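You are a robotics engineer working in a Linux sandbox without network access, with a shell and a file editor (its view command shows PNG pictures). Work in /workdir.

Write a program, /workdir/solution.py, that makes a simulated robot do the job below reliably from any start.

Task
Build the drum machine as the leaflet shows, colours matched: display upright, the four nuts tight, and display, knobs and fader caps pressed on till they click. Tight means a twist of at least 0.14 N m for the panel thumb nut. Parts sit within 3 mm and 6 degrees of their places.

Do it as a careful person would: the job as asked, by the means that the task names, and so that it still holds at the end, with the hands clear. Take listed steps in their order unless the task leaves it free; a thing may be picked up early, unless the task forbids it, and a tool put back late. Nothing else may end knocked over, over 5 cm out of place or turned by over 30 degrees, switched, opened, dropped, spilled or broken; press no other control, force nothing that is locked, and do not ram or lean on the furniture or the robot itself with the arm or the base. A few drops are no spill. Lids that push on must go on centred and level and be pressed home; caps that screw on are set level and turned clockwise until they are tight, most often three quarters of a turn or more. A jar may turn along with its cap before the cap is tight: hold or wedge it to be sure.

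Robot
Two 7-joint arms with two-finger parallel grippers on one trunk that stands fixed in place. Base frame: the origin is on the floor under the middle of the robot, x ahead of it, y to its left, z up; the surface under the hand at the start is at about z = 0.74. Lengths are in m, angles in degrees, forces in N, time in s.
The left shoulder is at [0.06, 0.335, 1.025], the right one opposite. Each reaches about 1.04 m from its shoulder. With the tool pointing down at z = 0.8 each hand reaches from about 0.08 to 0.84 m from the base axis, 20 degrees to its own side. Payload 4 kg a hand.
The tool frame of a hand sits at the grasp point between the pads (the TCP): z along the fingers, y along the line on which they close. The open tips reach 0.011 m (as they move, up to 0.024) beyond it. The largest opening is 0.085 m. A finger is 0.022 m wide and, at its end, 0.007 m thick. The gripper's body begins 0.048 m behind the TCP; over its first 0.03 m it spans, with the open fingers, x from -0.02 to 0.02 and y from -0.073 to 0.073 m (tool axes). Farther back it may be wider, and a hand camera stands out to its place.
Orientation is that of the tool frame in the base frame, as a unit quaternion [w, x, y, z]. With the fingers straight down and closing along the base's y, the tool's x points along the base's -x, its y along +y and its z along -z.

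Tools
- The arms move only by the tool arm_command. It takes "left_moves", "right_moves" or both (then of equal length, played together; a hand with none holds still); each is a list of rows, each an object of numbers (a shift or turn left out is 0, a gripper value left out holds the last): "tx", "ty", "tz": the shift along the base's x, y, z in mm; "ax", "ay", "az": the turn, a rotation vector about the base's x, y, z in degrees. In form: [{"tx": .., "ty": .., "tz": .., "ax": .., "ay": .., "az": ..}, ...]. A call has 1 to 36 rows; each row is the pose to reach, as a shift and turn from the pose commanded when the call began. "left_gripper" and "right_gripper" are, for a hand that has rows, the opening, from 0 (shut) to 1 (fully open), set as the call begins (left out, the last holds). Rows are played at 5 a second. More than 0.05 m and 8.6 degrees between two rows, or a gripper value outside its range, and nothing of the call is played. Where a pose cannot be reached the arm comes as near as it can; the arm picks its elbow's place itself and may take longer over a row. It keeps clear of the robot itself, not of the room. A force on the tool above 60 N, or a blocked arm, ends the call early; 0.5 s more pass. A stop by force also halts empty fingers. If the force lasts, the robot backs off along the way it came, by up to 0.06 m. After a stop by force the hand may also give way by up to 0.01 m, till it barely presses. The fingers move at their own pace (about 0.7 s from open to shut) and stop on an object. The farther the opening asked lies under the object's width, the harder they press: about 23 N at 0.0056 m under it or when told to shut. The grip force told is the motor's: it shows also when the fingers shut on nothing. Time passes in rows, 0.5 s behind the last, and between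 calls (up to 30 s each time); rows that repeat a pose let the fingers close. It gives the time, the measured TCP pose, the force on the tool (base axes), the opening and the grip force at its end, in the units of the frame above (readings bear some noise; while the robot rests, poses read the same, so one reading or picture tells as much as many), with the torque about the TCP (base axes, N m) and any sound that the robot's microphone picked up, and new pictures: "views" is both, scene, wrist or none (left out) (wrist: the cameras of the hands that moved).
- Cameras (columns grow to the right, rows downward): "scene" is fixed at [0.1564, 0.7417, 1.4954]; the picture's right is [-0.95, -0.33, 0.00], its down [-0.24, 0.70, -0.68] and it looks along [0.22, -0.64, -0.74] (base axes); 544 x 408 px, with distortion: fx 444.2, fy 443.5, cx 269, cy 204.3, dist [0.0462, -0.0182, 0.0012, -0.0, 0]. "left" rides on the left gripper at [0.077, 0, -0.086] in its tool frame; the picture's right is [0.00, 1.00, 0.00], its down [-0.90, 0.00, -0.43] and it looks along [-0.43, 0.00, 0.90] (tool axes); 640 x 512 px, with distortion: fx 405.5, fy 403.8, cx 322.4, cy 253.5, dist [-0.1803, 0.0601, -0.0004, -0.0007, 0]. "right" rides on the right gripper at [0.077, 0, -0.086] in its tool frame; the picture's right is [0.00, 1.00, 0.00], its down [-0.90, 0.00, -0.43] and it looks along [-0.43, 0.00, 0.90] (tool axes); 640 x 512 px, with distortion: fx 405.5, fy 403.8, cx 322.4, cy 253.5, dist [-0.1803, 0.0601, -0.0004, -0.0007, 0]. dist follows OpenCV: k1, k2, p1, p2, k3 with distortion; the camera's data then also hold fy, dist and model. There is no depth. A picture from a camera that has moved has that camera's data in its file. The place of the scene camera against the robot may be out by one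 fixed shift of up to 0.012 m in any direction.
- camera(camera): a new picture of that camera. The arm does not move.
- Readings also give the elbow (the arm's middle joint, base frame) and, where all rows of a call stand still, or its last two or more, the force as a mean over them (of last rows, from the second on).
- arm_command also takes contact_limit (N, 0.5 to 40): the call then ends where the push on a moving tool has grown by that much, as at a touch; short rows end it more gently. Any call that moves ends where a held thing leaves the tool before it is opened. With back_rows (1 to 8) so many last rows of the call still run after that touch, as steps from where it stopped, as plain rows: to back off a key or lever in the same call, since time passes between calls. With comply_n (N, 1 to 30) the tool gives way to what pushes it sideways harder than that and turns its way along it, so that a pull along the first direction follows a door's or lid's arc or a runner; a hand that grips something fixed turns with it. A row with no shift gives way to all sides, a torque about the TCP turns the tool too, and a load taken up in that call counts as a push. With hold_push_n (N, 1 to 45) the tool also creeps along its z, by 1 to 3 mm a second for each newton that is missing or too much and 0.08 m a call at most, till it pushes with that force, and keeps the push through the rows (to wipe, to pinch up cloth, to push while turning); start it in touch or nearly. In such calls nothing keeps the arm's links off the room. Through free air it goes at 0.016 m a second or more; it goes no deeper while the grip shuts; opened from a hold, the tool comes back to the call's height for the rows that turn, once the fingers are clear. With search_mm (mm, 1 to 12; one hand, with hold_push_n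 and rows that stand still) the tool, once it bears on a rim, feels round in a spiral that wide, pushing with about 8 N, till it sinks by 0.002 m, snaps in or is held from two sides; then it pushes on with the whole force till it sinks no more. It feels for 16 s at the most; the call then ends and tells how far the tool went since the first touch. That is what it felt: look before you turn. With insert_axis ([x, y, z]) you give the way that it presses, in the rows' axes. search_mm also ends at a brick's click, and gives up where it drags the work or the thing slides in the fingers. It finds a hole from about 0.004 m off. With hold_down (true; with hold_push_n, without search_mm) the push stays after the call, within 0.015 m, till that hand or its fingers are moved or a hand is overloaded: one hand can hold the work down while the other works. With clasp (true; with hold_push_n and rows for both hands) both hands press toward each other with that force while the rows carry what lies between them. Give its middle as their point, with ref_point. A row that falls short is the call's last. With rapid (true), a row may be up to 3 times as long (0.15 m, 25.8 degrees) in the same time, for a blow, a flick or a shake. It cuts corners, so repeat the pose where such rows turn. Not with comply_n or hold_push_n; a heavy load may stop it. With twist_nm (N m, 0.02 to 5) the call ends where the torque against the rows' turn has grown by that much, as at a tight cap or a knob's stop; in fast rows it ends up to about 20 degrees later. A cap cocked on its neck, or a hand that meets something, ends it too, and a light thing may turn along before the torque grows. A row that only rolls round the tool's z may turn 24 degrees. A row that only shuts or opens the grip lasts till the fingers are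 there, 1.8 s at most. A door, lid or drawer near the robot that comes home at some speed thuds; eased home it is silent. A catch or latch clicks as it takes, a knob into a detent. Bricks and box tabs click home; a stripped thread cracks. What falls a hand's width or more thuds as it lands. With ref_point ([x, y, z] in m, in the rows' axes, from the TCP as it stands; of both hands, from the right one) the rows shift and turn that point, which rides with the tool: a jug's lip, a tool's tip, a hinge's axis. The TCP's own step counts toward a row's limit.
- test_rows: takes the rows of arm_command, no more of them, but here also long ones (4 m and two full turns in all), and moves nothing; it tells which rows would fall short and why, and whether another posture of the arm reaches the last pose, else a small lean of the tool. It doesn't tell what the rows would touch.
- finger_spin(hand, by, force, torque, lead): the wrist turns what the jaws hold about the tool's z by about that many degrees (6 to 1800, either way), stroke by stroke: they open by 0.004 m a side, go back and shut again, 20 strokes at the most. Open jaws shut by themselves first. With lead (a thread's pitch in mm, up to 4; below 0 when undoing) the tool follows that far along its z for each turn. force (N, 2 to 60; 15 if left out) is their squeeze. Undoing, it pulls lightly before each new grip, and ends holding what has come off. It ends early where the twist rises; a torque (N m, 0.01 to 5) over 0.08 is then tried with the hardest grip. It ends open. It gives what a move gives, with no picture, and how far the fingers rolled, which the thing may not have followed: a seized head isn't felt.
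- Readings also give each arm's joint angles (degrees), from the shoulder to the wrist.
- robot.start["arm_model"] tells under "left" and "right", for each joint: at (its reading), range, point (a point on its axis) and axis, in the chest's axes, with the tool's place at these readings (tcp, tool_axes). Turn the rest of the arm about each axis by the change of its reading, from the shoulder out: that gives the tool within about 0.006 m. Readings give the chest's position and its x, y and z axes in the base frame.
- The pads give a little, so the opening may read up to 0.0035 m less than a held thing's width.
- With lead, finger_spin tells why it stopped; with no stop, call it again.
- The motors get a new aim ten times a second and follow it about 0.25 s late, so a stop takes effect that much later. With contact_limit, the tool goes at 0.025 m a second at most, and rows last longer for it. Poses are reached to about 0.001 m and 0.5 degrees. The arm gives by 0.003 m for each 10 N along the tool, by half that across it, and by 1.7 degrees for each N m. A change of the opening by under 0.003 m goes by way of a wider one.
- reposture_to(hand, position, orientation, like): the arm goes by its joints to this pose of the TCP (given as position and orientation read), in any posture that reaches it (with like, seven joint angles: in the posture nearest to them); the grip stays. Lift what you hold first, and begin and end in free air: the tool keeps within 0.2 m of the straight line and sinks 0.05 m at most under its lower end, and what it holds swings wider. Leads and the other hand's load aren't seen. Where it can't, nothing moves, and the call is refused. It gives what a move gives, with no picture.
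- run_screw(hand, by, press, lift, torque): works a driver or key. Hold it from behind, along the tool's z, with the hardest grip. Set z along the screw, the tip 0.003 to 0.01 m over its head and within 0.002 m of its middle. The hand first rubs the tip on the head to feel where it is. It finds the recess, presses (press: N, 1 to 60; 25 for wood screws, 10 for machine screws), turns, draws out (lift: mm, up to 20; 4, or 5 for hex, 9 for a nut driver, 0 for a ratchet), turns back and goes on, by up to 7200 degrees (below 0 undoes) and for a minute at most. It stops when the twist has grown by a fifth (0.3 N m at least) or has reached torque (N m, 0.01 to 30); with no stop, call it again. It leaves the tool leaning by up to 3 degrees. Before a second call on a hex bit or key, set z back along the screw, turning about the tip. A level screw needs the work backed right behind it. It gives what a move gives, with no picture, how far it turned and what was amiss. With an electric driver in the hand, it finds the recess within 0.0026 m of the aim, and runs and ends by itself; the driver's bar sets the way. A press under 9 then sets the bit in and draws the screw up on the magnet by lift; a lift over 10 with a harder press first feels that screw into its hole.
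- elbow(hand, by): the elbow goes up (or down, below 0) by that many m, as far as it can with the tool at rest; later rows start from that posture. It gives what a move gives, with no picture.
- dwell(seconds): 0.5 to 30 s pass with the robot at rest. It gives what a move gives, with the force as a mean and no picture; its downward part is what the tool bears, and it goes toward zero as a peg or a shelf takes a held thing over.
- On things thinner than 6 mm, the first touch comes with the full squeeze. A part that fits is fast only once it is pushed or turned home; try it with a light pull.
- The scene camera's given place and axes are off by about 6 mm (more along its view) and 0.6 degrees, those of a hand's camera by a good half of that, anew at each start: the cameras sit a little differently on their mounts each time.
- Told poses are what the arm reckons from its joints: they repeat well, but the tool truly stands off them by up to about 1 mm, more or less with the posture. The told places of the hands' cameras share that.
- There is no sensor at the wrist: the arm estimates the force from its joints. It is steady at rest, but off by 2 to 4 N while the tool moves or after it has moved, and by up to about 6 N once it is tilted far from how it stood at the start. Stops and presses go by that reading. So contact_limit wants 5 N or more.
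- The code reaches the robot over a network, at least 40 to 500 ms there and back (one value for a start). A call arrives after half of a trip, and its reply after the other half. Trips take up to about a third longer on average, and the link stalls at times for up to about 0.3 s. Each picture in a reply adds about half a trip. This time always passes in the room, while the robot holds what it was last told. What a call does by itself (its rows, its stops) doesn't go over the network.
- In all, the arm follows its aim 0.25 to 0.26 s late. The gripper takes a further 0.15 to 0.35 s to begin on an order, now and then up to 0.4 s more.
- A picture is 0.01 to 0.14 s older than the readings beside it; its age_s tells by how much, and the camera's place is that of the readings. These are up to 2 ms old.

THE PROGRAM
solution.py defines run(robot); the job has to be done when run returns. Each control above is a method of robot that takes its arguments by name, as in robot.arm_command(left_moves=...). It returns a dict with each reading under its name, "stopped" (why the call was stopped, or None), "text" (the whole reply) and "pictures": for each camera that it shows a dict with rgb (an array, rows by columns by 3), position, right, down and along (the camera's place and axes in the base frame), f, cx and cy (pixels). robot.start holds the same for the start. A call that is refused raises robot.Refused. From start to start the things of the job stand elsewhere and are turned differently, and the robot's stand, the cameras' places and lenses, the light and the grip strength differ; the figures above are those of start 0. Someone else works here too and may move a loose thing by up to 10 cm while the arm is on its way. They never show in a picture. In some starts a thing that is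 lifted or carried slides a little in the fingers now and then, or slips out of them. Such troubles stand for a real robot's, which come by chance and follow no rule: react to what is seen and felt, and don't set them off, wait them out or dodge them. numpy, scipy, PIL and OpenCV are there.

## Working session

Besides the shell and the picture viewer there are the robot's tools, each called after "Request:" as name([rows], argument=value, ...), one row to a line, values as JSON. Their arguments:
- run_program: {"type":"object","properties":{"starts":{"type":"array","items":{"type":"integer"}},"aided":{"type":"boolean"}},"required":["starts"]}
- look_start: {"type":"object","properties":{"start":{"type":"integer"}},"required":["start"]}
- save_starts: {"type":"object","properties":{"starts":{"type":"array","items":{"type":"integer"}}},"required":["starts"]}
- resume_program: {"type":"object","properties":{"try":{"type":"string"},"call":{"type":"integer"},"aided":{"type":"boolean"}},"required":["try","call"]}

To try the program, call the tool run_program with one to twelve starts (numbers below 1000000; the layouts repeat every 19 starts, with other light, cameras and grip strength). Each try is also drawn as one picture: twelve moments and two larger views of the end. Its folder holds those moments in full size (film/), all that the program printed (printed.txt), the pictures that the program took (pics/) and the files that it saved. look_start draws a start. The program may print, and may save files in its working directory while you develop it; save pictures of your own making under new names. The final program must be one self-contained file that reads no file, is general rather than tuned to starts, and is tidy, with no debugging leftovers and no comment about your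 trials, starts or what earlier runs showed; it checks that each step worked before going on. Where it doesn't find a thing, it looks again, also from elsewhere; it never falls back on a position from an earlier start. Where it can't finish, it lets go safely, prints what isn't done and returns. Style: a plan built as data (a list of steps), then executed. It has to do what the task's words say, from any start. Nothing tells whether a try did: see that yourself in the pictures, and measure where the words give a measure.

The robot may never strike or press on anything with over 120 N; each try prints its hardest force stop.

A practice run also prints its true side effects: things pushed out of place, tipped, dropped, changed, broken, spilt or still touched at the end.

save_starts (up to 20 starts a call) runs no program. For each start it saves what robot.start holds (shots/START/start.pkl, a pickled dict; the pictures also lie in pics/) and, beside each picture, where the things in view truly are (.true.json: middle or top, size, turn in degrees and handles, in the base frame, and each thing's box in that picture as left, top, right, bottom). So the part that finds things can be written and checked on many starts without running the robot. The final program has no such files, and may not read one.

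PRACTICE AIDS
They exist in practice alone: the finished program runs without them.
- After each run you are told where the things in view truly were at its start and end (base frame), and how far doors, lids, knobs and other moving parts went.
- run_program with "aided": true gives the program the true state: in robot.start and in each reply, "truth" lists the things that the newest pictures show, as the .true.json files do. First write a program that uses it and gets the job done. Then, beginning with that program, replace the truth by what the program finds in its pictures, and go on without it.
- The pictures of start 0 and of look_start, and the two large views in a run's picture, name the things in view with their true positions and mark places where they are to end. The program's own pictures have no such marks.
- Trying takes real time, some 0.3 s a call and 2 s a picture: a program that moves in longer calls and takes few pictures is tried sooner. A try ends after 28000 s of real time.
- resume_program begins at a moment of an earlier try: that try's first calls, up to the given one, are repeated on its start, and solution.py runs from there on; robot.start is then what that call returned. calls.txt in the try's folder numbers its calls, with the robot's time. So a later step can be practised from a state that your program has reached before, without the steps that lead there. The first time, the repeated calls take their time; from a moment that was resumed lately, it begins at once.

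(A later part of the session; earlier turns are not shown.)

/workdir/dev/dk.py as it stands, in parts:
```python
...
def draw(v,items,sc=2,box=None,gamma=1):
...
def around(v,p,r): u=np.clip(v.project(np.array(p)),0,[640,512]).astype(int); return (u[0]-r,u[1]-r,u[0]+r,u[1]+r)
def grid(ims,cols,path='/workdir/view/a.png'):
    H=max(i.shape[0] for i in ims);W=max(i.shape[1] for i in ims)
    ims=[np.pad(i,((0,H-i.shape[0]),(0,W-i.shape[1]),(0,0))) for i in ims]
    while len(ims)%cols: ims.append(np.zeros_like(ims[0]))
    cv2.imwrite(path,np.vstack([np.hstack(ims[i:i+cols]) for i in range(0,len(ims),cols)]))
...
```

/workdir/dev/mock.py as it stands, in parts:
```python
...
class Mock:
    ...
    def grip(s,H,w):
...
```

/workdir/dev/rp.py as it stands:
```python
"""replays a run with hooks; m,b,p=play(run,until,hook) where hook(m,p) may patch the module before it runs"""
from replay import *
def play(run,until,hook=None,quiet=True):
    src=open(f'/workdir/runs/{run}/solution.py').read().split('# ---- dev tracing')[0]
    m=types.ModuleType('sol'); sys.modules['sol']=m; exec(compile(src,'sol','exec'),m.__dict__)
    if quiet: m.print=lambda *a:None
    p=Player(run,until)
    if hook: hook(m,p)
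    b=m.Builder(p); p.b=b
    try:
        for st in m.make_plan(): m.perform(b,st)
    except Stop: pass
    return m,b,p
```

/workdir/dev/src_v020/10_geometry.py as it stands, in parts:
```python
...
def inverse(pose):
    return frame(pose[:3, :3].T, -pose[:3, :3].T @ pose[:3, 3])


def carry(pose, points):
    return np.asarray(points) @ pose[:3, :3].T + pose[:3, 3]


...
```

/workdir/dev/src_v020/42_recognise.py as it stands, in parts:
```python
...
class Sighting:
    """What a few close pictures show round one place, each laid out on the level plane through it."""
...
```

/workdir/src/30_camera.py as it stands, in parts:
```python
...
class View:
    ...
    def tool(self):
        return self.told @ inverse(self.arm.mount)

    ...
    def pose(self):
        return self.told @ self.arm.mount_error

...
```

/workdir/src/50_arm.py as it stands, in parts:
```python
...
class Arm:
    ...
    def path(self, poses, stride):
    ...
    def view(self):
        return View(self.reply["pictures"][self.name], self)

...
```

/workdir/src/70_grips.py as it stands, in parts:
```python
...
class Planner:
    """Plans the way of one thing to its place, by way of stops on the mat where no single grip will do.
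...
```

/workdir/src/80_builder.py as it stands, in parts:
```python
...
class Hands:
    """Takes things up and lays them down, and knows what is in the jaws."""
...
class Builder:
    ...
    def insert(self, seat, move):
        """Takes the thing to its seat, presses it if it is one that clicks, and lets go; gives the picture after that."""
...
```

```bash
cd /workdir && cat > /tmp/a.py <<'E'
import sys,time; sys.path.insert(0,'/workdir/dev')
from rp import *
ims=[]
def hook(m,p):
    f=m.Sighting.verdicts
    def verdicts(s):
        r=f(s)
        if p.n>125 and len(s.views)==3:
            print(p.n,[(round(a,2),round(e,2),t.kind.name,t.pose[:3,2].round(1).tolist(),t.pose[:3,1].round(1).tolist()) for a,e,t in r[:4]])
            for v in s.views:
                box=around(v,s.place,70); ims.append(draw(v,[(r[0][2].kind.shape,r[0][2].pose)],2,box,0.6))
        return r
    m.Sighting.verdicts=verdicts
    g=m.Planner.next_move
    def nm(s,seat):
        mv=g(s,seat)
        if p.n>125: print('  plan',mv.arm.name,mv.seating,'goal z',mv.goal[:3,2].round(1),'y',mv.goal[:3,1].round(1),(mv.goal[:3,3]*1e3).round())
        return mv
    m.Planner.next_move=nm
    h=m.Hands.grip_seen
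    def gs(s,view):
        try: return h(s,view)
        except m.Setback:
            k=s.held.thing.kind; meant=view.tool@inverse(s.held.grip.pose)
            ims.append(draw(view,[(k.shape,meant)],2,around(view,carry(meant,k.middle),70),0.6)); ims.append(ims[-1]*0); ims.append(ims[-1]*0); raise
    m.Hands.grip_seen=gs
m,b,p=play('021_start22',180,hook)
m,b,p=play('021_start36',217,hook)
grid(ims,6)
E
python3 /tmp/a.py; sed -n 112,136p runs/021_start36/log.txt | cut -c1-200
```

```text
130 [(np.float64(1.5), 0.37, 'display', [0.2, 0.1, -1.0], [1.0, 0.2, 0.2]), (np.float64(1.47), 0.6, 'display', [-1.0, -0.2, 0.0], [0.0, -0.0, 1.0]), (np.float64(1.38), 0.45, 'display', [-1.0, -0.2, -0.0], [-0.0, -0.0, 1.0]), (np.float64(1.35), 0.6, 'display', [-1.0, -0.2, 0.0], [-0.0, 0.0, -1.0])]
  plan right False goal z [ 0.9 -0.5 -0. ] y [-0.5 -0.9  0. ] [405.  42. 767.]
136 [(np.float64(1.44), 0.57, 'display', [-1.0, -0.2, 0.0], [0.0, 0.0, 1.0]), (np.float64(1.36), 0.55, 'display', [-1.0, -0.2, 0.0], [-0.0, -0.0, -1.0]), (np.float64(1.34), 0.36, 'display', [-1.0, -0.2, 0.1], [-0.0, -0.0, -1.0]), (np.float64(1.21), 0.32, 'display', [-0.2, -0.1, -1.0], [-1.0, -0.2, 0.2])]
  plan right False goal z [ 0.5 -0.9  0. ] y [-0.  0.  1.] [408.  45. 760.]
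147 [(np.float64(1.41), 0.57, 'display', [0.5, -0.9, 0.0], [-0.0, 0.0, 1.0]), (np.float64(1.41), 0.56, 'display', [0.5, -0.9, 0.0], [-0.0, 0.0, 1.0]), (np.float64(1.39), 0.6, 'display', [0.5, -0.9, -0.0], [-0.0, -0.0, -1.0]), (np.float64(1.34), 0.59, 'display', [0.5, -0.9, 0.0], [0.0, -0.0, -1.0])]
  plan right False goal z [ 0.5 -0.9 -0. ] y [ 0. -0.  1.] [408.  21. 760.]
158 [(np.float64(1.45), 0.61, 'display', [0.5, -0.9, -0.0], [0.0, 0.0, 1.0]), (np.float64(1.34), 0.6, 'display', [0.5, -0.9, -0.0], [-0.0, -0.0, -1.0]), (np.float64(1.32), 0.48, 'display', [0.5, -0.9, 0.1], [-0.0, 0.1, 1.0]), (np.float64(1.3), 0.52, 'display', [0.5, -0.9, 0.0], [0.0, -0.0, -1.0])]
  plan left False goal z [ 0.9 -0.5 -0. ] y [ 0. -0.  1.] [405.  10. 760.]
172 [(np.float64(1.42), 0.54, 'display', [0.9, -0.5, -0.0], [0.0, 0.0, 1.0]), (np.float64(1.42), 0.54, 'display', [0.9, -0.5, -0.0], [0.0, 0.0, 1.0]), (np.float64(1.36), 0.54, 'display', [-0.9, 0.5, 0.0], [-0.0, 0.0, -1.0]), (np.float64(1.28), 0.51, 'display', [0.9, -0.5, -0.0], [-0.0, -0.0, -1.0])]
  plan right False goal z [0. 0. 1.] y [-0.5  0.9  0. ] [412.   2. 753.]
  plan left True goal z [-0.  0.  1.] y [-1.  0. -0.] [525.  73. 763.]
  plan left True goal z [-0.  0.  1.] y [ 0.  1. -0.] [481. 161. 763.]
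  plan left False goal z [0. 0. 1.] y [0.5 0.9 0. ] [372. 158. 749.]
  plan left False goal z [0. 0. 1.] y [0. 1. 0.] [372. 158. 749.]
  plan left False goal z [0. 0. 1.] y [0. 1. 0.] [372. 158. 749.]
  plan left False goal z [0. 0. 1.] y [1. 0. 0.] [372. 158. 749.]
  plan left True goal z [-0.  0.  1.] y [ 0.  1. -0.] [481. 117. 763.]
  plan right True goal z [-0.  0.  1.] y [ 0.  1. -0.] [481.  73. 763.]
202 [(np.float64(1.09), 0.48, 'fader cap', [0.1, -0.0, -1.0], [0.2, 1.0, -0.0]), (np.float64(1.06), 0.44, 'fader cap', [0.0, -0.1, -1.0], [0.1, 1.0, -0.1]), (np.float64(1.0), 0.37, 'fader cap', [0.1, 0.9, -0.4], [-0.2, -0.3, -0.9]), (np.float64(0.92), 0.3, 'fader cap', [-0.0, 0.6, -0.8], [-0.2, -0.8, -0.6])]
[633 #197]     lowered True [-1.1, 0.6, -0.5] hd0.1 t0.1 F[2.4, -0.6, 2.0]
[636 #199]     looks_seated>deck s0.80 [-1.2, -0.0, 0.2] hd-0.1 t0.0
[636 #199]     looks_seated s0.73 [-0.2, -0.2, -0.2] hd0.2 t0.0
[636 #199] STEP fit the display
[645 #201]     seen 2v at [296, -155, 749]: 1.20 e0.53  fader cap [296, -155, 745] t174 | 1.07 e0.44  fader cap [295, -156, 747] t110
[648 #202]     seen 3v at [296, -155, 749]: 1.09 e0.48  fader cap [294, -154, 744] t175 | 1.06 e0.44  fader cap [294, -155, 745] t174
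[658 #204]     seen 2v at [411, 7, 758]: 1.96 e0.81  fader cap [411, 7, 757] t1 | 1.74 e0.80  fader cap [411, 7, 757] t179
[671 #207]     seen 2v at [417, 508, 757]: 1.54 e0.45  display [413, 517, 757] t8 | 1.23 e0.37  display [413, 517, 757] t8
[671 #207]   removal  display [413, 517, 757] t8: none
[671 #207]   plan  display [413, 517, 757] t8: none
[679 #209]     seen 2v at [409, 527, 749]: 0.89 e0.36  display [406, 517, 737] t45 | 0.80 e0.16  display [405, 519, 740] t55
[682 #210]     seen 3v at [409, 527, 749]: 0.72 e0.10  display [407, 518, 738] t123 | 0.72 e0.12  display [407, 517, 736] t154
[682 #210]   plan  display [413, 517, 757] t8: left seat cost0.6 w0.022/0.030 lean8
[688 #211]     confirm s0.51 [-0.8, 0.3, -0.1] hd1.4 t0.2
[692 #213]     grasped w0.022
[700 #215] !! SETBACK the display has slid in the fingers
[708 #218]     arm_comma left {'contact_limit': 9} [400.1, 171.2, 783.2] F [-1.0, 0.5, 0.7] w 0.022 ['stopped in row 8: touch']
[709 #219]     arm_comma left {'contact_limit': 9} [399.8, 171.4, 783.4] F [-1.4, 0.8, 0.8] w 0.022 ['stopped in row 2: touch']
[720 #223]     seen 2v at [400, 170, 757]: 1.80 e0.59  display [402, 170, 757] t1 | 1.57 e0.59  display [402, 170, 756] t1
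[720 #223]   plan  display [402, 170, 757] t0: left seat cost0.5 w0.022/0.030 lean0
[725 #224]     confirm s0.73 [-0.2, -0.1, -0.0] hd0.1 t0.0
[729 #226]     grasped w0.022
[735 #228]     in hand [-0.4, -0.2, 0.3] hd-0.0 t0.0
[735 #228]     confirm>deck s0.79 [0.6, -0.7, -1.3] hd0.1 t0.0
[740 #230]     arm_comma left {'hold_push_n': 10} [576.6, 21.0, 794.5] F [-2.8, 2.8, 10.1] w 0.022 []Traceback (most recent call last):
  File "/tmp/a.py", line 28, in <module>
    m,b,p=play('021_start36',217,hook)
          ~~~~^^^^^^^^^^^^^^^^^^^^^^^^
  File "/workdir/dev/rp.py", line 11, in play
    for st in m.make_plan(): m.perform(b,st)
                             ~~~~~~~~~^^^^^^
  File "sol", line 2130, in perform
  File "sol", line 2033, in fit
  File "sol", line 2011, in advance
  File "/tmp/a.py", line 17, in nm
    if p.n>125: print('  plan',mv.arm.name,mv.seating,'goal z',mv.goal[:3,2].round(1),'y',mv.goal[:3,1].round(1),(mv.goal[:3,3]*1e3).round())
                               ^^^^^^
AttributeError: 'NoneType' object has no attribute 'arm'
```

View /workdir/view/a.png

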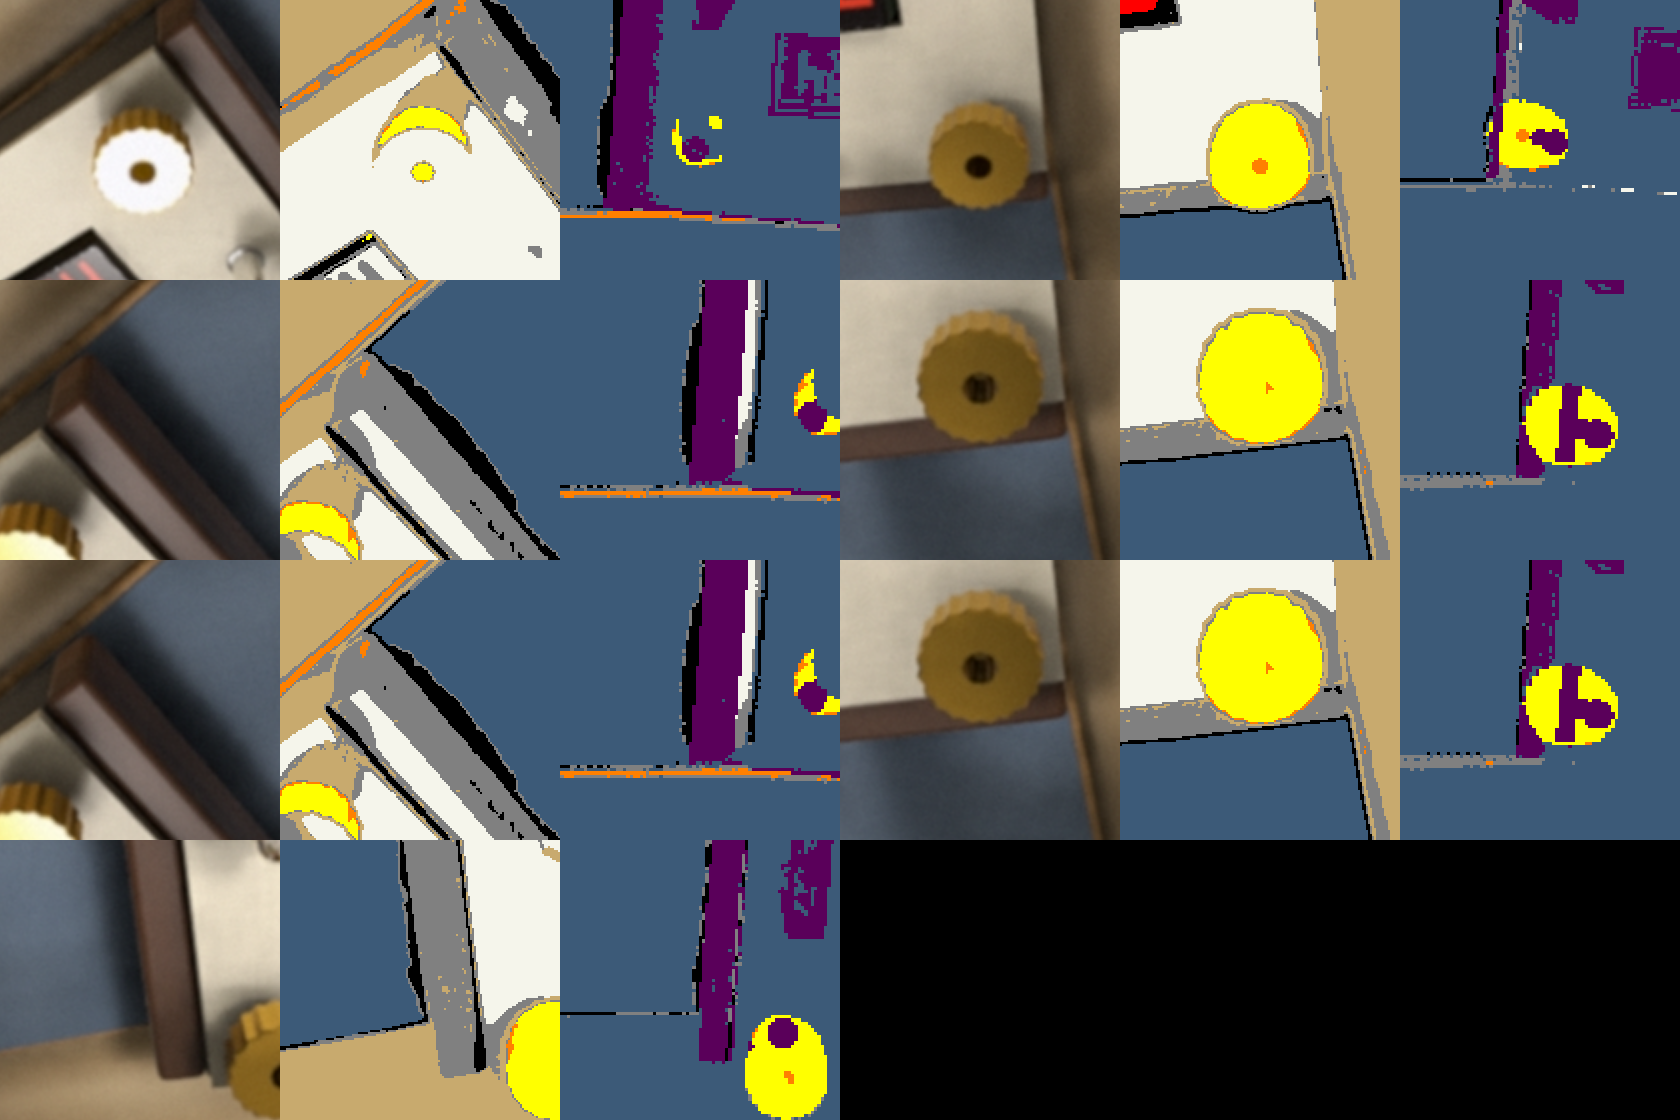

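```bash
cd /workdir; wc -l src/*; cat src/10_geometry.py src/20_shapes.py src/24_colour.py
```

```text
    82 src/10_geometry.py
    90 src/20_shapes.py
    47 src/24_colour.py
   205 src/26_kit.py
   204 src/30_camera.py
   211 src/40_bench.py
   164 src/42_recognise.py
    30 src/45_relief.py
   239 src/50_arm.py
   215 src/60_rig.py
   234 src/70_grips.py
   365 src/80_builder.py
    55 src/90_plan.py
  2141 total
import itertools
from dataclasses import dataclass, field
from functools import cache, cached_property, partial

import cv2
import numpy as np
from scipy.spatial.transform import Rotation

MM = 0.001
X, Y, Z = np.eye(3)
HANDS = ("left", "right")


class Setback(Exception):
    """A step did not work out as meant."""


# ---------------------------------------------------------------- frames

def unit(v):
    v = np.asarray(v, float)
    return v / (np.linalg.norm(v, axis=-1, keepdims=True) + 1e-12)


def frame(rot=None, pos=(0, 0, 0)):
    pose = np.eye(4)
    if rot is not None:
        pose[:3, :3] = rot
    pose[:3, 3] = pos
    return pose


def turn(axis, degrees):
    return Rotation.from_rotvec(unit(axis) * degrees, degrees=True).as_matrix()


def turn_vector(rot):
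    return Rotation.from_matrix(rot).as_rotvec(degrees=True)


def shift(x=0.0, y=0.0, z=0.0):
    return frame(None, (x, y, z))


def inverse(pose):
    return frame(pose[:3, :3].T, -pose[:3, :3].T @ pose[:3, 3])


def carry(pose, points):
    return np.asarray(points) @ pose[:3, :3].T + pose[:3, 3]


def nudge(pose, step):
    """The pose moved in its own axes by a shift (m) and a rotation vector (rad)."""
    return pose @ frame(cv2.Rodrigues(np.array(step[3:6], float))[0], step[:3])


def blend(a, b, share):
    spin = turn_vector(b[:3, :3] @ a[:3, :3].T)
    return frame(turn(spin, np.linalg.norm(spin) * share) @ a[:3, :3], a[:3, 3] + (b[:3, 3] - a[:3, 3]) * share)


def twist_of(pose):
    """The step that nudges the identity into this pose."""
    return np.r_[pose[:3, 3], np.radians(turn_vector(pose[:3, :3]))]


def heading(pose):
    return np.degrees(np.arctan2(pose[1, 0] - pose[0, 1], pose[0, 0] + pose[1, 1]))


def tilt(pose):
    return np.degrees(np.arccos(np.clip(pose[2, 2], -1, 1)))


def level(pose):
    return frame(turn(Z, heading(pose)), pose[:3, 3])


def gap(a, b):
    """Distance (m) and angle (degrees) between two poses."""
    return np.linalg.norm(a[:3, 3] - b[:3, 3]), np.linalg.norm(turn_vector(a[:3, :3] @ b[:3, :3].T))


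# ---------------------------------------------------------------- shapes

def oblong(width, depth, x=0.0, y=0.0):
    return np.array([[-1, -1], [1, -1], [1, 1], [-1, 1]]) * [width / 2, depth / 2] + [x, y]


def circle(diameter, x=0.0, y=0.0, corners=32):
    a = np.arange(corners) * 2 * np.pi / corners
    return np.c_[np.cos(a), np.sin(a)] * diameter / 2 + [x, y]


def at_height(outline, z):
    return np.c_[outline, np.full(len(outline), z)] * MM


class Solid:
    """A convex body between two level outlines, in mm. `plain` ones hide things but show no edges."""

    def __init__(self, outline, bottom, top, upper=None, plain=False):
        low, high = at_height(outline, bottom), at_height(outline if upper is None else upper, top)
        low2, high2 = np.roll(low, -1, 0), np.roll(high, -1, 0)
        sides = unit(np.cross(low2 - low, high - low))
        self.corners = np.r_[low, high]
        self.centre = self.corners.mean(0)
        self.radius = np.linalg.norm(self.corners - self.centre, axis=1).max()
        self.normals = np.r_[sides, [Z, -Z]]
        self.offsets = np.r_[(sides * low).sum(1), top * MM, -bottom * MM]
        self.edges = []
        for i in range(0 if plain else len(low)):
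            self.edges += [(low[i], low2[i], sides[i], -Z, False), (high[i], high2[i], sides[i], Z, False),
                           (low[i], high[i], sides[i], sides[i - 1], len(low) > 8)]

    def depth(self, points):
        """How far the points lie inside; negative outside."""
        return (self.offsets - points @ self.normals.T).min(-1)

    def hides(self, points, eye):
        room = self.offsets - 0.00005 - points @ self.normals.T
        rate = (eye - points) @ self.normals.T
        with np.errstate(divide="ignore", invalid="ignore"):
            t = room / rate
        enter = np.where(rate < 0, t, 0).max(1)
        leave = np.where(rate > 0, t, 1).min(1)
        return (np.maximum(enter, 0) < leave) & ~((rate == 0) & (room < 0)).any(1)


class Shape:
    """Solids and flat marks, with points spread along all their edges."""

    def __init__(self, solids, marks=(), spacing=1.5):
        self.solids = solids
        self.marks = [Solid(outline + 1.5 * unit(outline - outline.mean(0)), z - 1, z, plain=True) for outline, z, _ in marks]
        self.corners = np.concatenate([s.corners for s in solids])
        edges = [e for s in solids for e in s.edges]
        for outline, z, facing in marks:
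            ring = at_height(outline, z)
            edges += [(a, b, Z * facing, Z * facing, False) for a, b in zip(ring, np.roll(ring, -1, 0))]
        rows, owed = [], 0.0
        for a, b, first, second, smooth in edges:
            share = np.linalg.norm(b - a) / (spacing * MM)
            if smooth:
                count = max(1, round(share))
            else:
                count = int(owed + share + 0.5)
                owed += share - count
            for k in range(count):
                rows.append(np.r_[a + (b - a) * (k + 0.5) / count, unit(b - a), first, second, smooth])
        rows = np.array(rows)
        self.points, self.along, self.first, self.second = (rows[:, i:i + 3] for i in (0, 3, 6, 9))
        self.smooth = rows[:, 12] > 0

    def hidden(self, points, eye, solids=None):
        hidden = np.zeros(len(points), bool)
        sight = unit(eye - points)
        for solid in solids or self.solids:
            offset = solid.centre - points
            near = np.flatnonzero(~hidden & ((offset ** 2).sum(1) - (offset * sight).sum(1) ** 2 < solid.radius ** 2))
            if len(near):
                hidden[near] = solid.hides(points[near], eye)
        return hidden

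    def visible(self, eye):
        """Indices of the edge points seen from `eye`, and which of them lie on an outline."""
        a = (self.first * (eye - self.points)).sum(1) > 0
        b = (self.second * (eye - self.points)).sum(1) > 0
        index = np.flatnonzero(np.where(self.smooth, a != b, a | b))
        index = index[~self.hidden(self.points[index], eye)]
        return index, (a != b)[index]


# ---------------------------------------------------------------- colours
# A tint is (log red/green, log blue/green); light is log green. A colour cast only shifts them.

UNSEEN, OTHER, BLUE_MAT, WOOD, CREAM, BLACK, RED, ORANGE, YELLOW, GREEN, BLUE = LABELS = range(11)
COLOUR_NAMES = {RED: "red", ORANGE: "orange", YELLOW: "yellow", GREEN: "green", BLUE: "blue"}
BACKDROPS = {BLUE_MAT: (-0.14, 0.10, 0.0), WOOD: (0.11, -0.28, 0.19), CREAM: (0.04, -0.13, 0.33)}
HUES = {RED: (-32, 25), ORANGE: (-68, -32), YELLOW: (-104, -68), GREEN: (-172, -112), BLUE: (95, 160)}


def tint_and_light(rgb):
    logs = np.log(cv2.GaussianBlur(rgb.astype(np.float32), (0, 0), 0.7) + 8)
    return logs[..., [0, 2]] - logs[..., 1:2], logs[..., 1]


def find_cast(views):
    """The shift of tints under which these pictures of one camera show mat, table and panel."""
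    tints = np.concatenate([tint_and_light(v.rgb)[0][v.clear & (v.rgb[..., 1] > 70) & (v.rgb.max(2) < 250)] for v in views])
    bins = np.linspace(-0.41, 0.41, 42)
    counts = [np.histogram2d(*(tints[::7] - known[:2]).T, (bins, bins))[0] for known in BACKDROPS.values()]
    votes = sum(np.sqrt(cv2.GaussianBlur(count, (0, 0), 1.2)) for count in counts)
    casts = np.stack(np.meshgrid(*[bins[1:] - 0.01] * 2, indexing="ij"), -1).reshape(-1, 2)
    return casts[np.argmax(votes.ravel() * np.exp(-0.5 * (casts ** 2).sum(1) / 0.35 ** 2))]


def balance(rgb, clear, cast):
    """Tint and light of each pixel, with the cast taken out and the lit mat at light 0."""
    tint, light = tint_and_light(rgb)
    tint -= cast
    lit = clear & (light > 4.2)
    tints, lights = tint[lit][::7], light[lit][::7]
    levels = np.concatenate([lights[np.linalg.norm(tints - known[:2], axis=1) < 0.06] - known[2] for known in BACKDROPS.values()])
    return tint, light - (np.percentile(levels, 60) if len(levels) > 300 else 4.95)


def label_colours(tint, light):
    labels = np.full(light.shape, OTHER, np.uint8)
    strength = np.linalg.norm(tint, axis=-1)
    hue = np.degrees(np.arctan2(tint[..., 1], tint[..., 0]))
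    distances = np.stack([np.linalg.norm(tint - known[:2], axis=-1) for known in BACKDROPS.values()])
    for k, (label, known) in enumerate(BACKDROPS.items()):
        labels[(distances.argmin(0) == k) & (distances[k] < 0.13) & (light > known[2] - (0.5 if label == CREAM else 1.2))] = label
    labels[(light < -1.25) | ((light < -0.3) & (np.linalg.norm(tint - [0, -0.02], axis=-1) < 0.085))] = BLACK
    for label, (low, high) in HUES.items():
        labels[(hue > low) & (hue <= high) & (strength > {BLUE: 0.34, GREEN: 0.22}.get(label, 0.52))] = label
    return labels
```

```bash
cd /workdir; cat src/26_kit.py src/30_camera.py
```

```text
# ---------------------------------------------------------------- the kit, in mm
# Axes as in the leaflet's view from above: x to the right, y to the rear, z up.
# Board and panel have their origin in the middle of the top face, the rest in the middle of the foot.

POSTS = {"rear left": (-112, 72), "front left": (-112, -72), "front right": (112, -72), "rear right": (112, 72)}
PAD_COLUMNS = {RED: -72, ORANGE: -28, YELLOW: 16}
PAD_ROWS = {"rear": -6, "front": -50}
STEMS = [(x, y) for y in PAD_ROWS.values() for x in PAD_COLUMNS.values()]
SHAFTS = {RED: (-74, 46), YELLOW: (-40, 46), GREEN: (-6, 46), BLUE: (28, 46)}
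HEADER = (69, 46)
LEVERS = {"left": (47, -40), "middle": (68, -12), "right": (89, -28)}
BOARD_IN_CASE, PANEL_IN_CASE = 14, 29
NAME_ON_CASE = (-108, -28, -85, 16)     # from x, to x, y and z of the lettering on the front wall
THREAD_PITCH, THREAD_TURNS = 0.5, 6
TIGHT, BARELY_TIGHT = 0.2, 0.16         # N m


def peg(outline, tip, bottom, shoulder, top):
    return [Solid(outline, bottom, shoulder), Solid(outline, shoulder, top, tip)]


def case_shape():
    solids = [Solid(oblong(9, 171.8, x, 0), 0, 24.8) for x in (-130.4, 130.4)]
    solids += [Solid(oblong(250, 3, 0, y), 0, 26) for y in (-83.5, 83.5)]
    solids += [Solid(oblong(3, 164, x, 0), 0, 26) for x in (-123.5, 123.5)]
    solids += [Solid(oblong(246, 166), 0, 6.7, plain=True)]
    for x, y in POSTS.values():
        solids += [Solid(circle(11, x, y, 6), 6, 12, plain=True)] + peg(circle(5.2, x, y), circle(3.2, x, y), 12, 37.8, 40.1)
    return Shape(solids, [(oblong(243.8, 163.8), 6.8, 1)], spacing=2)


def board_shape():
    solids = [Solid(oblong(240, 160), -2, 0), Solid(oblong(22, 7, *HEADER), 0, 6)]
    solids += [Solid(oblong(16, 7, x, 21), 0, 2) for x in (-60, -20, 20)]
    for at in STEMS:
        solids += peg(oblong(13, 13, *at), oblong(9.2, 9.2, *at), 0, 4.5, 8.4)
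    for at in SHAFTS.values():
        solids += [Solid(oblong(13.8, 13.8, *at), 0, 7)] + peg(circle(5.8, *at), circle(3.6, *at), 7, 24, 27.8)
    for x, y in LEVERS.values():
        solids += [Solid(oblong(8.8, 55.8, x, -28), 0, 7.8), Solid(oblong(2.8, 5.8, x, y), 7.8, 23.2)]
    return Shape(solids, [(circle(6, *at), 0, 1) for at in POSTS.values()], spacing=2.5)


def panel_shape():
    solids = [Solid(oblong(250, 170), -3, 0)]
    for x in (-112, 112):
        solids += [Solid(oblong(8, 68, x, 0), 21, 29, plain=True)]
        solids += [Solid(oblong(8, 8, x, y), 0, 21, plain=True) for y in (-30, 30)]
    marks = [circle(5.2, *at) for at in POSTS.values()] + [oblong(28.1, 28.1, *at) for at in STEMS]
    marks += [circle(d, *at) for at in SHAFTS.values() for d in (9, 21.2, 25.8)]
    marks += [oblong(38.4, 24.4, *HEADER)] + [oblong(5.4, 47.5, x, -28) for x, _ in LEVERS.values()]
    return Shape(solids, [(m, 0, 1) for m in marks], spacing=2.5)


@dataclass
class Sign:
    """Two patches (mm) on a part's top or underside, and by how much the first is lighter, or redder, than the second."""
    inner: np.ndarray
    outer: np.ndarray
    z: float
    contrast: float
    redness: bool = False


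def dots(width, depth, x=0.0, y=0.0):
    return np.array(list(itertools.product(np.linspace(-0.5, 0.5, 13), np.linspace(-0.5, 0.5, 7)))) * [width, depth] + [x, y]


@dataclass(eq=False)
class Kind:
    name: str
    shape: Shape
    colours: tuple
    grips: dict = None      # the tool's turn about the part's z: the width between the jaws there; the best first
    tips: tuple = None      # where the finger tips hold it when it is put in place, in mm
    turns: tuple = (0,)     # the turns under which it looks and fits the same; None if it is round
    rest: float = 0.0       # how far over its seat the hand brings it without force
    push: float = 0.0       # the force that makes it click
    thumb: tuple = None     # where it may be pressed from above, in mm
    signs: tuple = ()

    @cached_property
    def middle(self):
        return (self.shape.corners.max(0) + self.shape.corners.min(0)) / 2

    @cached_property
    def size(self):
        return np.ptp(self.shape.corners, axis=0)

    @cached_property
    def core(self):
        """The middle of its largest piece."""
        return max(self.shape.solids, key=lambda solid: np.ptp(solid.corners, axis=0).prod()).centre


def all_round(width):
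    return dict.fromkeys(range(0, 360, 15), width)


def rails(x, length, top):
    return Kind("rails", Shape([Solid(oblong(11, length, at, 0), top - 12, top) for at in (-x, x)], spacing=20), (WOOD,))


MAT_HEIGHT = 0.0087
MAT = Kind("mat", Shape([Solid(oblong(846, 328), -8.7, 0)], spacing=5), (BLUE_MAT,))
CASE = Kind("case", case_shape(), (BLACK, OTHER, ORANGE), grips={0: 0.003, 180: 0.003}, tips=(0, -83.5, 14))
BOARD = Kind("board", board_shape(), (GREEN,), grips={90: 0.057, 270: 0.057}, tips=(-6, -6, 1.5), thumb=(-6, -6, 0))
PANEL = Kind("panel", panel_shape(), (CREAM,), grips={90: 0.016, 270: 0.016}, tips=(-6, -6, -4), rest=0.0115, thumb=(0, 25, 0))
RAILS = {BOARD: rails(70, 146, -2), PANEL: rails(95, 158, -3)}
PAD = Kind(
    "pad", Shape([Solid(oblong(31.2, 31.2), 0, 2.5)] + peg(oblong(25.9, 25.9), oblong(22.4, 22.4), 2.5, 17.2, 20.7), spacing=1.2),
    (RED, ORANGE, YELLOW), grips=dict.fromkeys((0, 90, 180, 270), 0.026), tips=(0, 0, 8), turns=(0, 90, 180, 270), rest=0.0008)
DISPLAY = Kind(
    "display", Shape([Solid(oblong(35.5, 21.8), 0, 9), Solid(oblong(35.5, 21.8), 9, 17.2)],
                     [(oblong(30.2, 2.5, 0, -8), 17.2, 1), (oblong(22.6, 7.6), 0, -1)], spacing=1),
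    (BLACK,), grips={0: 0.022, 180: 0.022, 90: 0.036, 270: 0.036}, tips=(0, 0, 5), rest=0.0036, push=16, thumb=(0, 0, 17.2),
    signs=(Sign(dots(26, 1, 0, -8), dots(26, 1, 0, 8.5), 17.2, 0.6), Sign(dots(22, 9, 0, 1), dots(30, 0, 0, 9.7), 17.2, 0.15, True),
           Sign(dots(22, 9), dots(30, 0, 0, 9.7), 0, 0, True)))
NUT = Kind(
    "nut", Shape([Solid(circle(11.7), 0, 4), Solid(circle(19.5), 4, 12.8)], [(circle(5.4), 12.8, 1), (circle(5.4), 0, -1)], spacing=0.8),
    (YELLOW,), grips=all_round(0.019), tips=(0, 0, 3.5), turns=None, rest=0.003, thumb=(0, 0, 12.8),
    signs=(Sign(circle(2.5), circle(9), 12.8, -0.5), Sign(circle(2.5), circle(8.5), 0, -0.5)))
KNOB = Kind(
    "knob", Shape([Solid(circle(17.5), 0, 16.6), Solid(circle(15.4), 16.6, 18.1)], spacing=0.8),
    (RED, YELLOW, GREEN, BLUE), grips=all_round(0.018), tips=(0, 0, 5), turns=None, rest=0.0015, push=13, thumb=(0, 0, 18.1),
    signs=(Sign(circle(3), circle(11), 18.1, 0), Sign(circle(3), circle(12), 0, -0.4)))
CAP = Kind(
    "fader cap", Shape([Solid(oblong(11.6, 19.6), 0, 15)], [(oblong(11, 2), 15, 1)], spacing=0.8),
    (BLACK,), grips={0: 0.020, 180: 0.020, 90: 0.012, 270: 0.012}, tips=(0, 0, 4), turns=(0, 180), rest=0.0012, push=15,
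    thumb=(0, 0, 15),
    signs=(Sign(dots(8, 0.6), np.r_[dots(8, 2, 0, -5), dots(8, 2, 0, 5)], 15, 0.5),))
SMALL_KINDS = (PAD, DISPLAY, NUT, KNOB, CAP)


@dataclass(eq=False)
class Thing:
    kind: Kind              # None for a patch of colour that has not been looked at closely
    pose: np.ndarray
    colour: int = OTHER
    breadth: float = 0.0
    fitted: bool = False    # it is in its place
    home: bool = False      # and has clicked, or is tight
    turned: float = 0.0     # by how many degrees it has been screwed on

    @property
    def place(self):
        return carry(self.pose, self.kind.middle) if self.kind else self.pose[:3, 3]

    def covers(self, points, eye, solids=None):
        """Which points this thing hides from the eye."""
        back = inverse(self.pose)
        return self.kind.shape.hidden(carry(back, points), carry(back, eye), solids)

    def spans(self, points, margin=0.0):
        """Which points lie within its outline from above."""
        return (np.abs(carry(inverse(level(self.pose)), points)[..., :2]) < self.kind.size[:2] / 2 + margin).all(-1)


# ---------------------------------------------------------------- the gripper, in its tool frame

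STROKE = 0.085


def tip_reach(width):
    """How far the finger tips stand beyond the TCP at this opening."""
    return 0.0237 - 0.0572 + np.sqrt(0.0572 ** 2 - (width / 2 - 0.007) ** 2)


def finger_shape(width):
    tip, half = tip_reach(width) / MM, width / 2 / MM
    solids = []
    for side in (-1, 1):
        pad = side * (half + 3.3)
        solids += peg(oblong(22, 6.6, 0, pad), oblong(18, 6.6, 0, pad), tip - 37.5, tip - 2.5, tip)
        solids += [Solid(oblong(15, 7, 0, side * (half + 10.1)), tip - 42, tip - 6.5, plain=True),
                   Solid(oblong(38, 75, 0, side * 40), tip - 95, tip - 38, oblong(28, 24, 0, side * (half + 12.5)), plain=True)]
    return Shape(solids, spacing=1)


HAND_BODY = [Solid(oblong(40, 146), -78, -48), Solid(circle(76, corners=12), -125, -78), Solid(oblong(25, 40, -40.5, 0), -122, -80),
             Solid(oblong(62, 46, 66, 0), -115, -80), Solid(oblong(128, 96, 16, 0), -180, -125), Solid(circle(92, corners=12), -310, -180)]


def skin(solids, spacing):
    """Points all over these solids."""
    found = []
    for solid in solids:
        low, high = solid.corners.min(0), solid.corners.max(0)
        axes = [np.linspace(a, b, 2 + int((b - a) / spacing)) for a, b in zip(low, high)]
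        points = np.stack(np.meshgrid(*axes), -1).reshape(-1, 3)
        depth = solid.depth(points)
        found += [solid.corners, points[(depth > -1e-6) & (depth < spacing / 2)]]
    return np.concatenate(found)


BODY_SKIN = skin(HAND_BODY, 0.014)


@cache
def finger_skins(millimetres):
    """Close points on the finger ends, and wider ones on the links and the hand behind them."""
    solids = finger_shape(millimetres * MM).solids
    return skin(solids[:3] + solids[4:7], 0.0035), np.r_[skin([solids[3], solids[7]], 0.014), BODY_SKIN]


# ---------------------------------------------------------------- pictures and model fitting

class View:
    """One picture of a hand camera, with the camera's place and the fingers that stand in it."""

    def __init__(self, picture, arm):
        self.arm, self.rgb = arm, picture["rgb"]
        self.lens = np.array([[picture["f"], 0, picture["cx"]], [0, picture["fy"], picture["cy"]], [0, 0, 1]])
        self.dist = np.array(picture["dist"], float)
        self.told = camera_frame(picture)
        self.fingers = finger_shape(arm.width)
        self.tone = cv2.GaussianBlur(16 * np.sqrt(self.rgb.astype(np.float32) + 4), (0, 0), 0.6)

    @property
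    def tool(self):
        return self.told @ inverse(self.arm.mount)

    @property
    def pose(self):
        return self.told @ self.arm.mount_error

    @property
    def eye(self):
        return self.pose[:3, 3]

    @cached_property
    def clear(self):
        """The pixels that the gripper leaves free."""
        mask = np.ones(self.rgb.shape[:2], np.uint8)
        for solid in self.fingers.solids:
            ends = carry(inverse(self.pose) @ self.tool, solid.corners)
            points = (ends[:, None, None] + (ends[None] - ends[:, None])[:, :, None] * np.linspace(0, 1, 9)[:, None]).reshape(-1, 3)
            points = points[np.linalg.norm(points[:, :2], axis=1) < 1.5 * points[:, 2]]
            cv2.fillConvexPoly(mask, cv2.convexHull(self.pixels(points).round().astype(np.int32)), 0)
        return cv2.erode(mask, np.ones((9, 9), np.uint8)) > 0

    @cached_property
    def balanced(self):
        return balance(self.rgb, self.clear, self.arm.cast)

    @cached_property
    def labels(self):
        return label_colours(*self.balanced) * self.clear

    def refresh(self):
        """Drops what was worked out before the camera was calibrated."""
        for name in ("clear", "balanced", "labels"):
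            vars(self).pop(name, None)

    def pixels(self, points):
        """Pixels of points that are given in the camera's frame."""
        x, y = np.moveaxis(points[..., :2] / np.maximum(points[..., 2:], 1e-3), -1, 0)
        k1, k2, p1, p2, k3 = self.dist
        r = x * x + y * y
        gain = 1 + r * (k1 + r * (k2 + r * k3))
        bent = np.stack([x * gain + 2 * p1 * x * y + p2 * (r + 2 * x * x), y * gain + p1 * (r + 2 * y * y) + 2 * p2 * x * y], -1)
        return bent * self.lens.diagonal()[:2] + self.lens[:2, 2]

    def project(self, points):
        return self.pixels(carry(inverse(self.pose), points))

    def rays(self, pixels):
        flat = cv2.undistortPointsIter(np.asarray(pixels, float).reshape(-1, 1, 2), self.lens, self.dist, None, None,
                                       (cv2.TERM_CRITERIA_COUNT, 20, 0))[:, 0]
        return unit(np.c_[flat, np.ones(len(flat))]) @ self.pose[:3, :3].T

    def on_level(self, pixels, z):
        rays = self.rays(pixels)
        return self.eye + rays * (z - self.eye[2]) / np.minimum(rays[:, 2:], -1e-3)

    def aside(self, kind, pose, meant):
        """The way from where a part is meant to be to this pose, less the line of sight, along which one picture tells little."""
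        way, sight = carry(pose - meant, kind.middle), unit(carry(meant, kind.middle) - self.eye)
        return way - sight * (sight @ way)

    def in_frame(self, pixels, margin=4):
        size = np.array(self.rgb.shape[1::-1])
        return ((pixels > margin) & (pixels < size - 1 - margin)).all(-1)

    def shows(self, points):
        """Which points lie in the picture and not behind a finger."""
        to_tool = inverse(self.tool)
        return self.in_frame(self.project(points)) & ~self.fingers.hidden(carry(to_tool, points), carry(to_tool, self.eye))

    def labels_at(self, points):
        seen = carry(inverse(self.pose), points)
        pixels = self.pixels(seen)
        inside = self.in_frame(pixels, 1) & (seen[..., 2] > 0.02)
        column, row = np.moveaxis(np.where(inside[..., None], pixels, 0).round().astype(int), -1, 0)
        return self.labels[row, column] * inside

    def sample(self, image, pixels):
        pixels = pixels.astype(np.float32)
        return cv2.remap(image, pixels[..., 0], pixels[..., 1], cv2.INTER_CUBIC, borderMode=cv2.BORDER_REPLICATE)

    def edges(self, shape, pose, reach, cover=()):
        """Where the picture has edges within `reach` pixels of those of the posed shape."""
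        index, outline = shape.visible(carry(inverse(pose), self.eye))
        points = carry(pose, shape.points[index])
        keep = self.in_frame(self.project(points)) if shape is self.fingers else self.shows(points)
        for thing in cover:
            keep &= ~thing.covers(points, self.eye)
        index, outline, points = index[keep], outline[keep], points[keep]
        if not len(index):
            return Edges(self, np.zeros((0, 3)), np.zeros((0, 2)), np.zeros((0, 2)), np.zeros(0), outline)
        pixels = self.project(points)
        along = unit(self.project(points + 1e-4 * shape.along[index] @ pose[:3, :3].T) - pixels)
        across = along[:, ::-1] * [-1, 1]
        steps = np.arange(-reach - 1, reach + 1.01, 0.5)
        line = pixels[:, None] + steps[:, None] * across[:, None]
        profile = sum(self.sample(self.tone, line + k * along[:, None]) for k in (-1, 0, 1)) / 3
        slope = np.linalg.norm(profile[:, 2:] - profile[:, :-2], axis=2)
        before, here, after, steps = slope[:, :-2], slope[:, 1:-1], slope[:, 2:], steps[2:-2]
        merit = np.where((here >= before) & (here > after), np.minimum(here, 25) * np.exp(-(steps / reach) ** 2), 0)
        best = np.arange(len(index)), merit.argmax(1)
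        weight = np.clip((here[best] - 4) / 12, 0, 1) * (merit[best] > 0)
        fine = 0.25 * (before - after)[best] / np.minimum((before - 2 * here + after)[best], -1e-6)
        offset = np.where(weight > 0, steps[best[1]] + fine, 0)
        return Edges(self, shape.points[index], pixels + offset[:, None] * across, across, weight, outline)


@dataclass
class Edges:
    view: View
    points: np.ndarray
    found: np.ndarray
    across: np.ndarray
    weight: np.ndarray
    outline: np.ndarray

    def misses(self, pose, camera=None):
        seen = carry(inverse(self.view.pose if camera is None else camera) @ pose, self.points)
        return ((self.view.pixels(seen) - self.found) * self.across).sum(1)


def camera_frame(picture):
    u, _, vt = np.linalg.svd(np.c_[picture["right"], picture["down"], picture["along"]])
    return frame(u @ vt, picture["position"])


def robust_step(misses, weight, scale, stiffness, drift=0.0):
    """One Gauss-Newton step that discounts outliers; `stiffness` pulls `drift` back to zero."""
    count = len(stiffness)
    start = misses(np.zeros(count))
    slopes = np.stack([(misses(probe) - start) / 1e-5 for probe in 1e-5 * np.eye(count)], 1)
    step = np.zeros(count)
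    for _ in range(4):
        weighted = slopes.T * (weight / (1 + ((start + slopes @ step) / scale) ** 2))
        step = -np.linalg.solve(weighted @ slopes + np.diag(stiffness), weighted @ start + stiffness * drift)
    return step


FREE = np.array([1e4, 1e4, 1e4, 200, 200, 200])
FLAT = np.array([1e4, 1e4, 1e12, 1e10, 1e10, 200])
LEVEL = np.array([1e4, 1e4, 1e4, 1e10, 1e10, 200])
BETWEEN_JAWS = np.array([1e4, 1e4, 1e4, 1e10, 200, 1e10])
WIDE_FIT, CLOSE_FIT = (14, 10, 7, 5, 3, 2, 1.5), (6, 4, 3, 2, 1.5)


def track(views, shape, pose, reaches, stiffness=FREE, cover=(), pivot=None):
    """Fits the shape's edges to the pictures; gives the pose and the share of its edges that were found there.

    The stiffness holds along the axes of `pivot`, or else along the shape's own. `cover` are things that may hide it.
    """
    lever = np.eye(4) if pivot is None else inverse(pose) @ pivot

    def moved(step):
        return nudge(pose @ lever, step) @ inverse(lever)

    for reach in reaches:
        found = [view.edges(shape, pose, reach, cover) for view in views]
        weight = np.concatenate([e.weight for e in found])
        if weight.sum() < 8:
            return pose, 0.0
        pose = moved(robust_step(lambda step: np.concatenate([e.misses(moved(step)) for e in found]), weight, reach / 3, stiffness))
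    misses = np.concatenate([e.misses(pose) for e in found])
    return pose, float(np.mean(weight * np.exp(-0.5 * (misses / 0.7) ** 2)))


def calibrate(arm, views, shape, poses):
    """Finds how the hand's camera truly sits on its mount, from its own fingers and one thing seen from several sides.

    `poses` are the fits of that thing in the single pictures. Gives its pose in all of them together.
    """
    stiffness = np.r_[[5e3] * 3, [2e3] * 3, FREE, [2e8] * 3, [5e5] * 3]
    pose, slack = poses[0], np.zeros(6)
    things = [view.edges(shape, own, 1.5) for view, own in zip(views, poses)]
    for count, reach in enumerate((16, 12, 8, 5, 3, 2, 1.5, 1.5)):
        if count > 3:
            things = [view.edges(shape, pose, reach) for view in views]
        fingers = [view.edges(view.fingers, nudge(view.tool, slack), reach) for view in views]

        def misses(step):
            error, moved = nudge(arm.mount_error, step[:6]), nudge(pose, step[6:12])
            return np.concatenate([e.misses(moved, e.view.told @ error) for e in things] +
                                  [e.misses(nudge(e.view.tool, slack + step[12:]), e.view.told @ error) for e in fingers])

        weight = np.concatenate([e.weight for e in things] + [e.weight * e.outline for e in fingers])
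        drift = np.r_[twist_of(arm.mount_error), np.zeros(6), slack]
        step = robust_step(misses, weight, reach / 3, stiffness, drift)
        arm.mount_error, pose, slack = nudge(arm.mount_error, step[:6]), nudge(pose, step[6:12]), slack + step[12:]
    return pose
```

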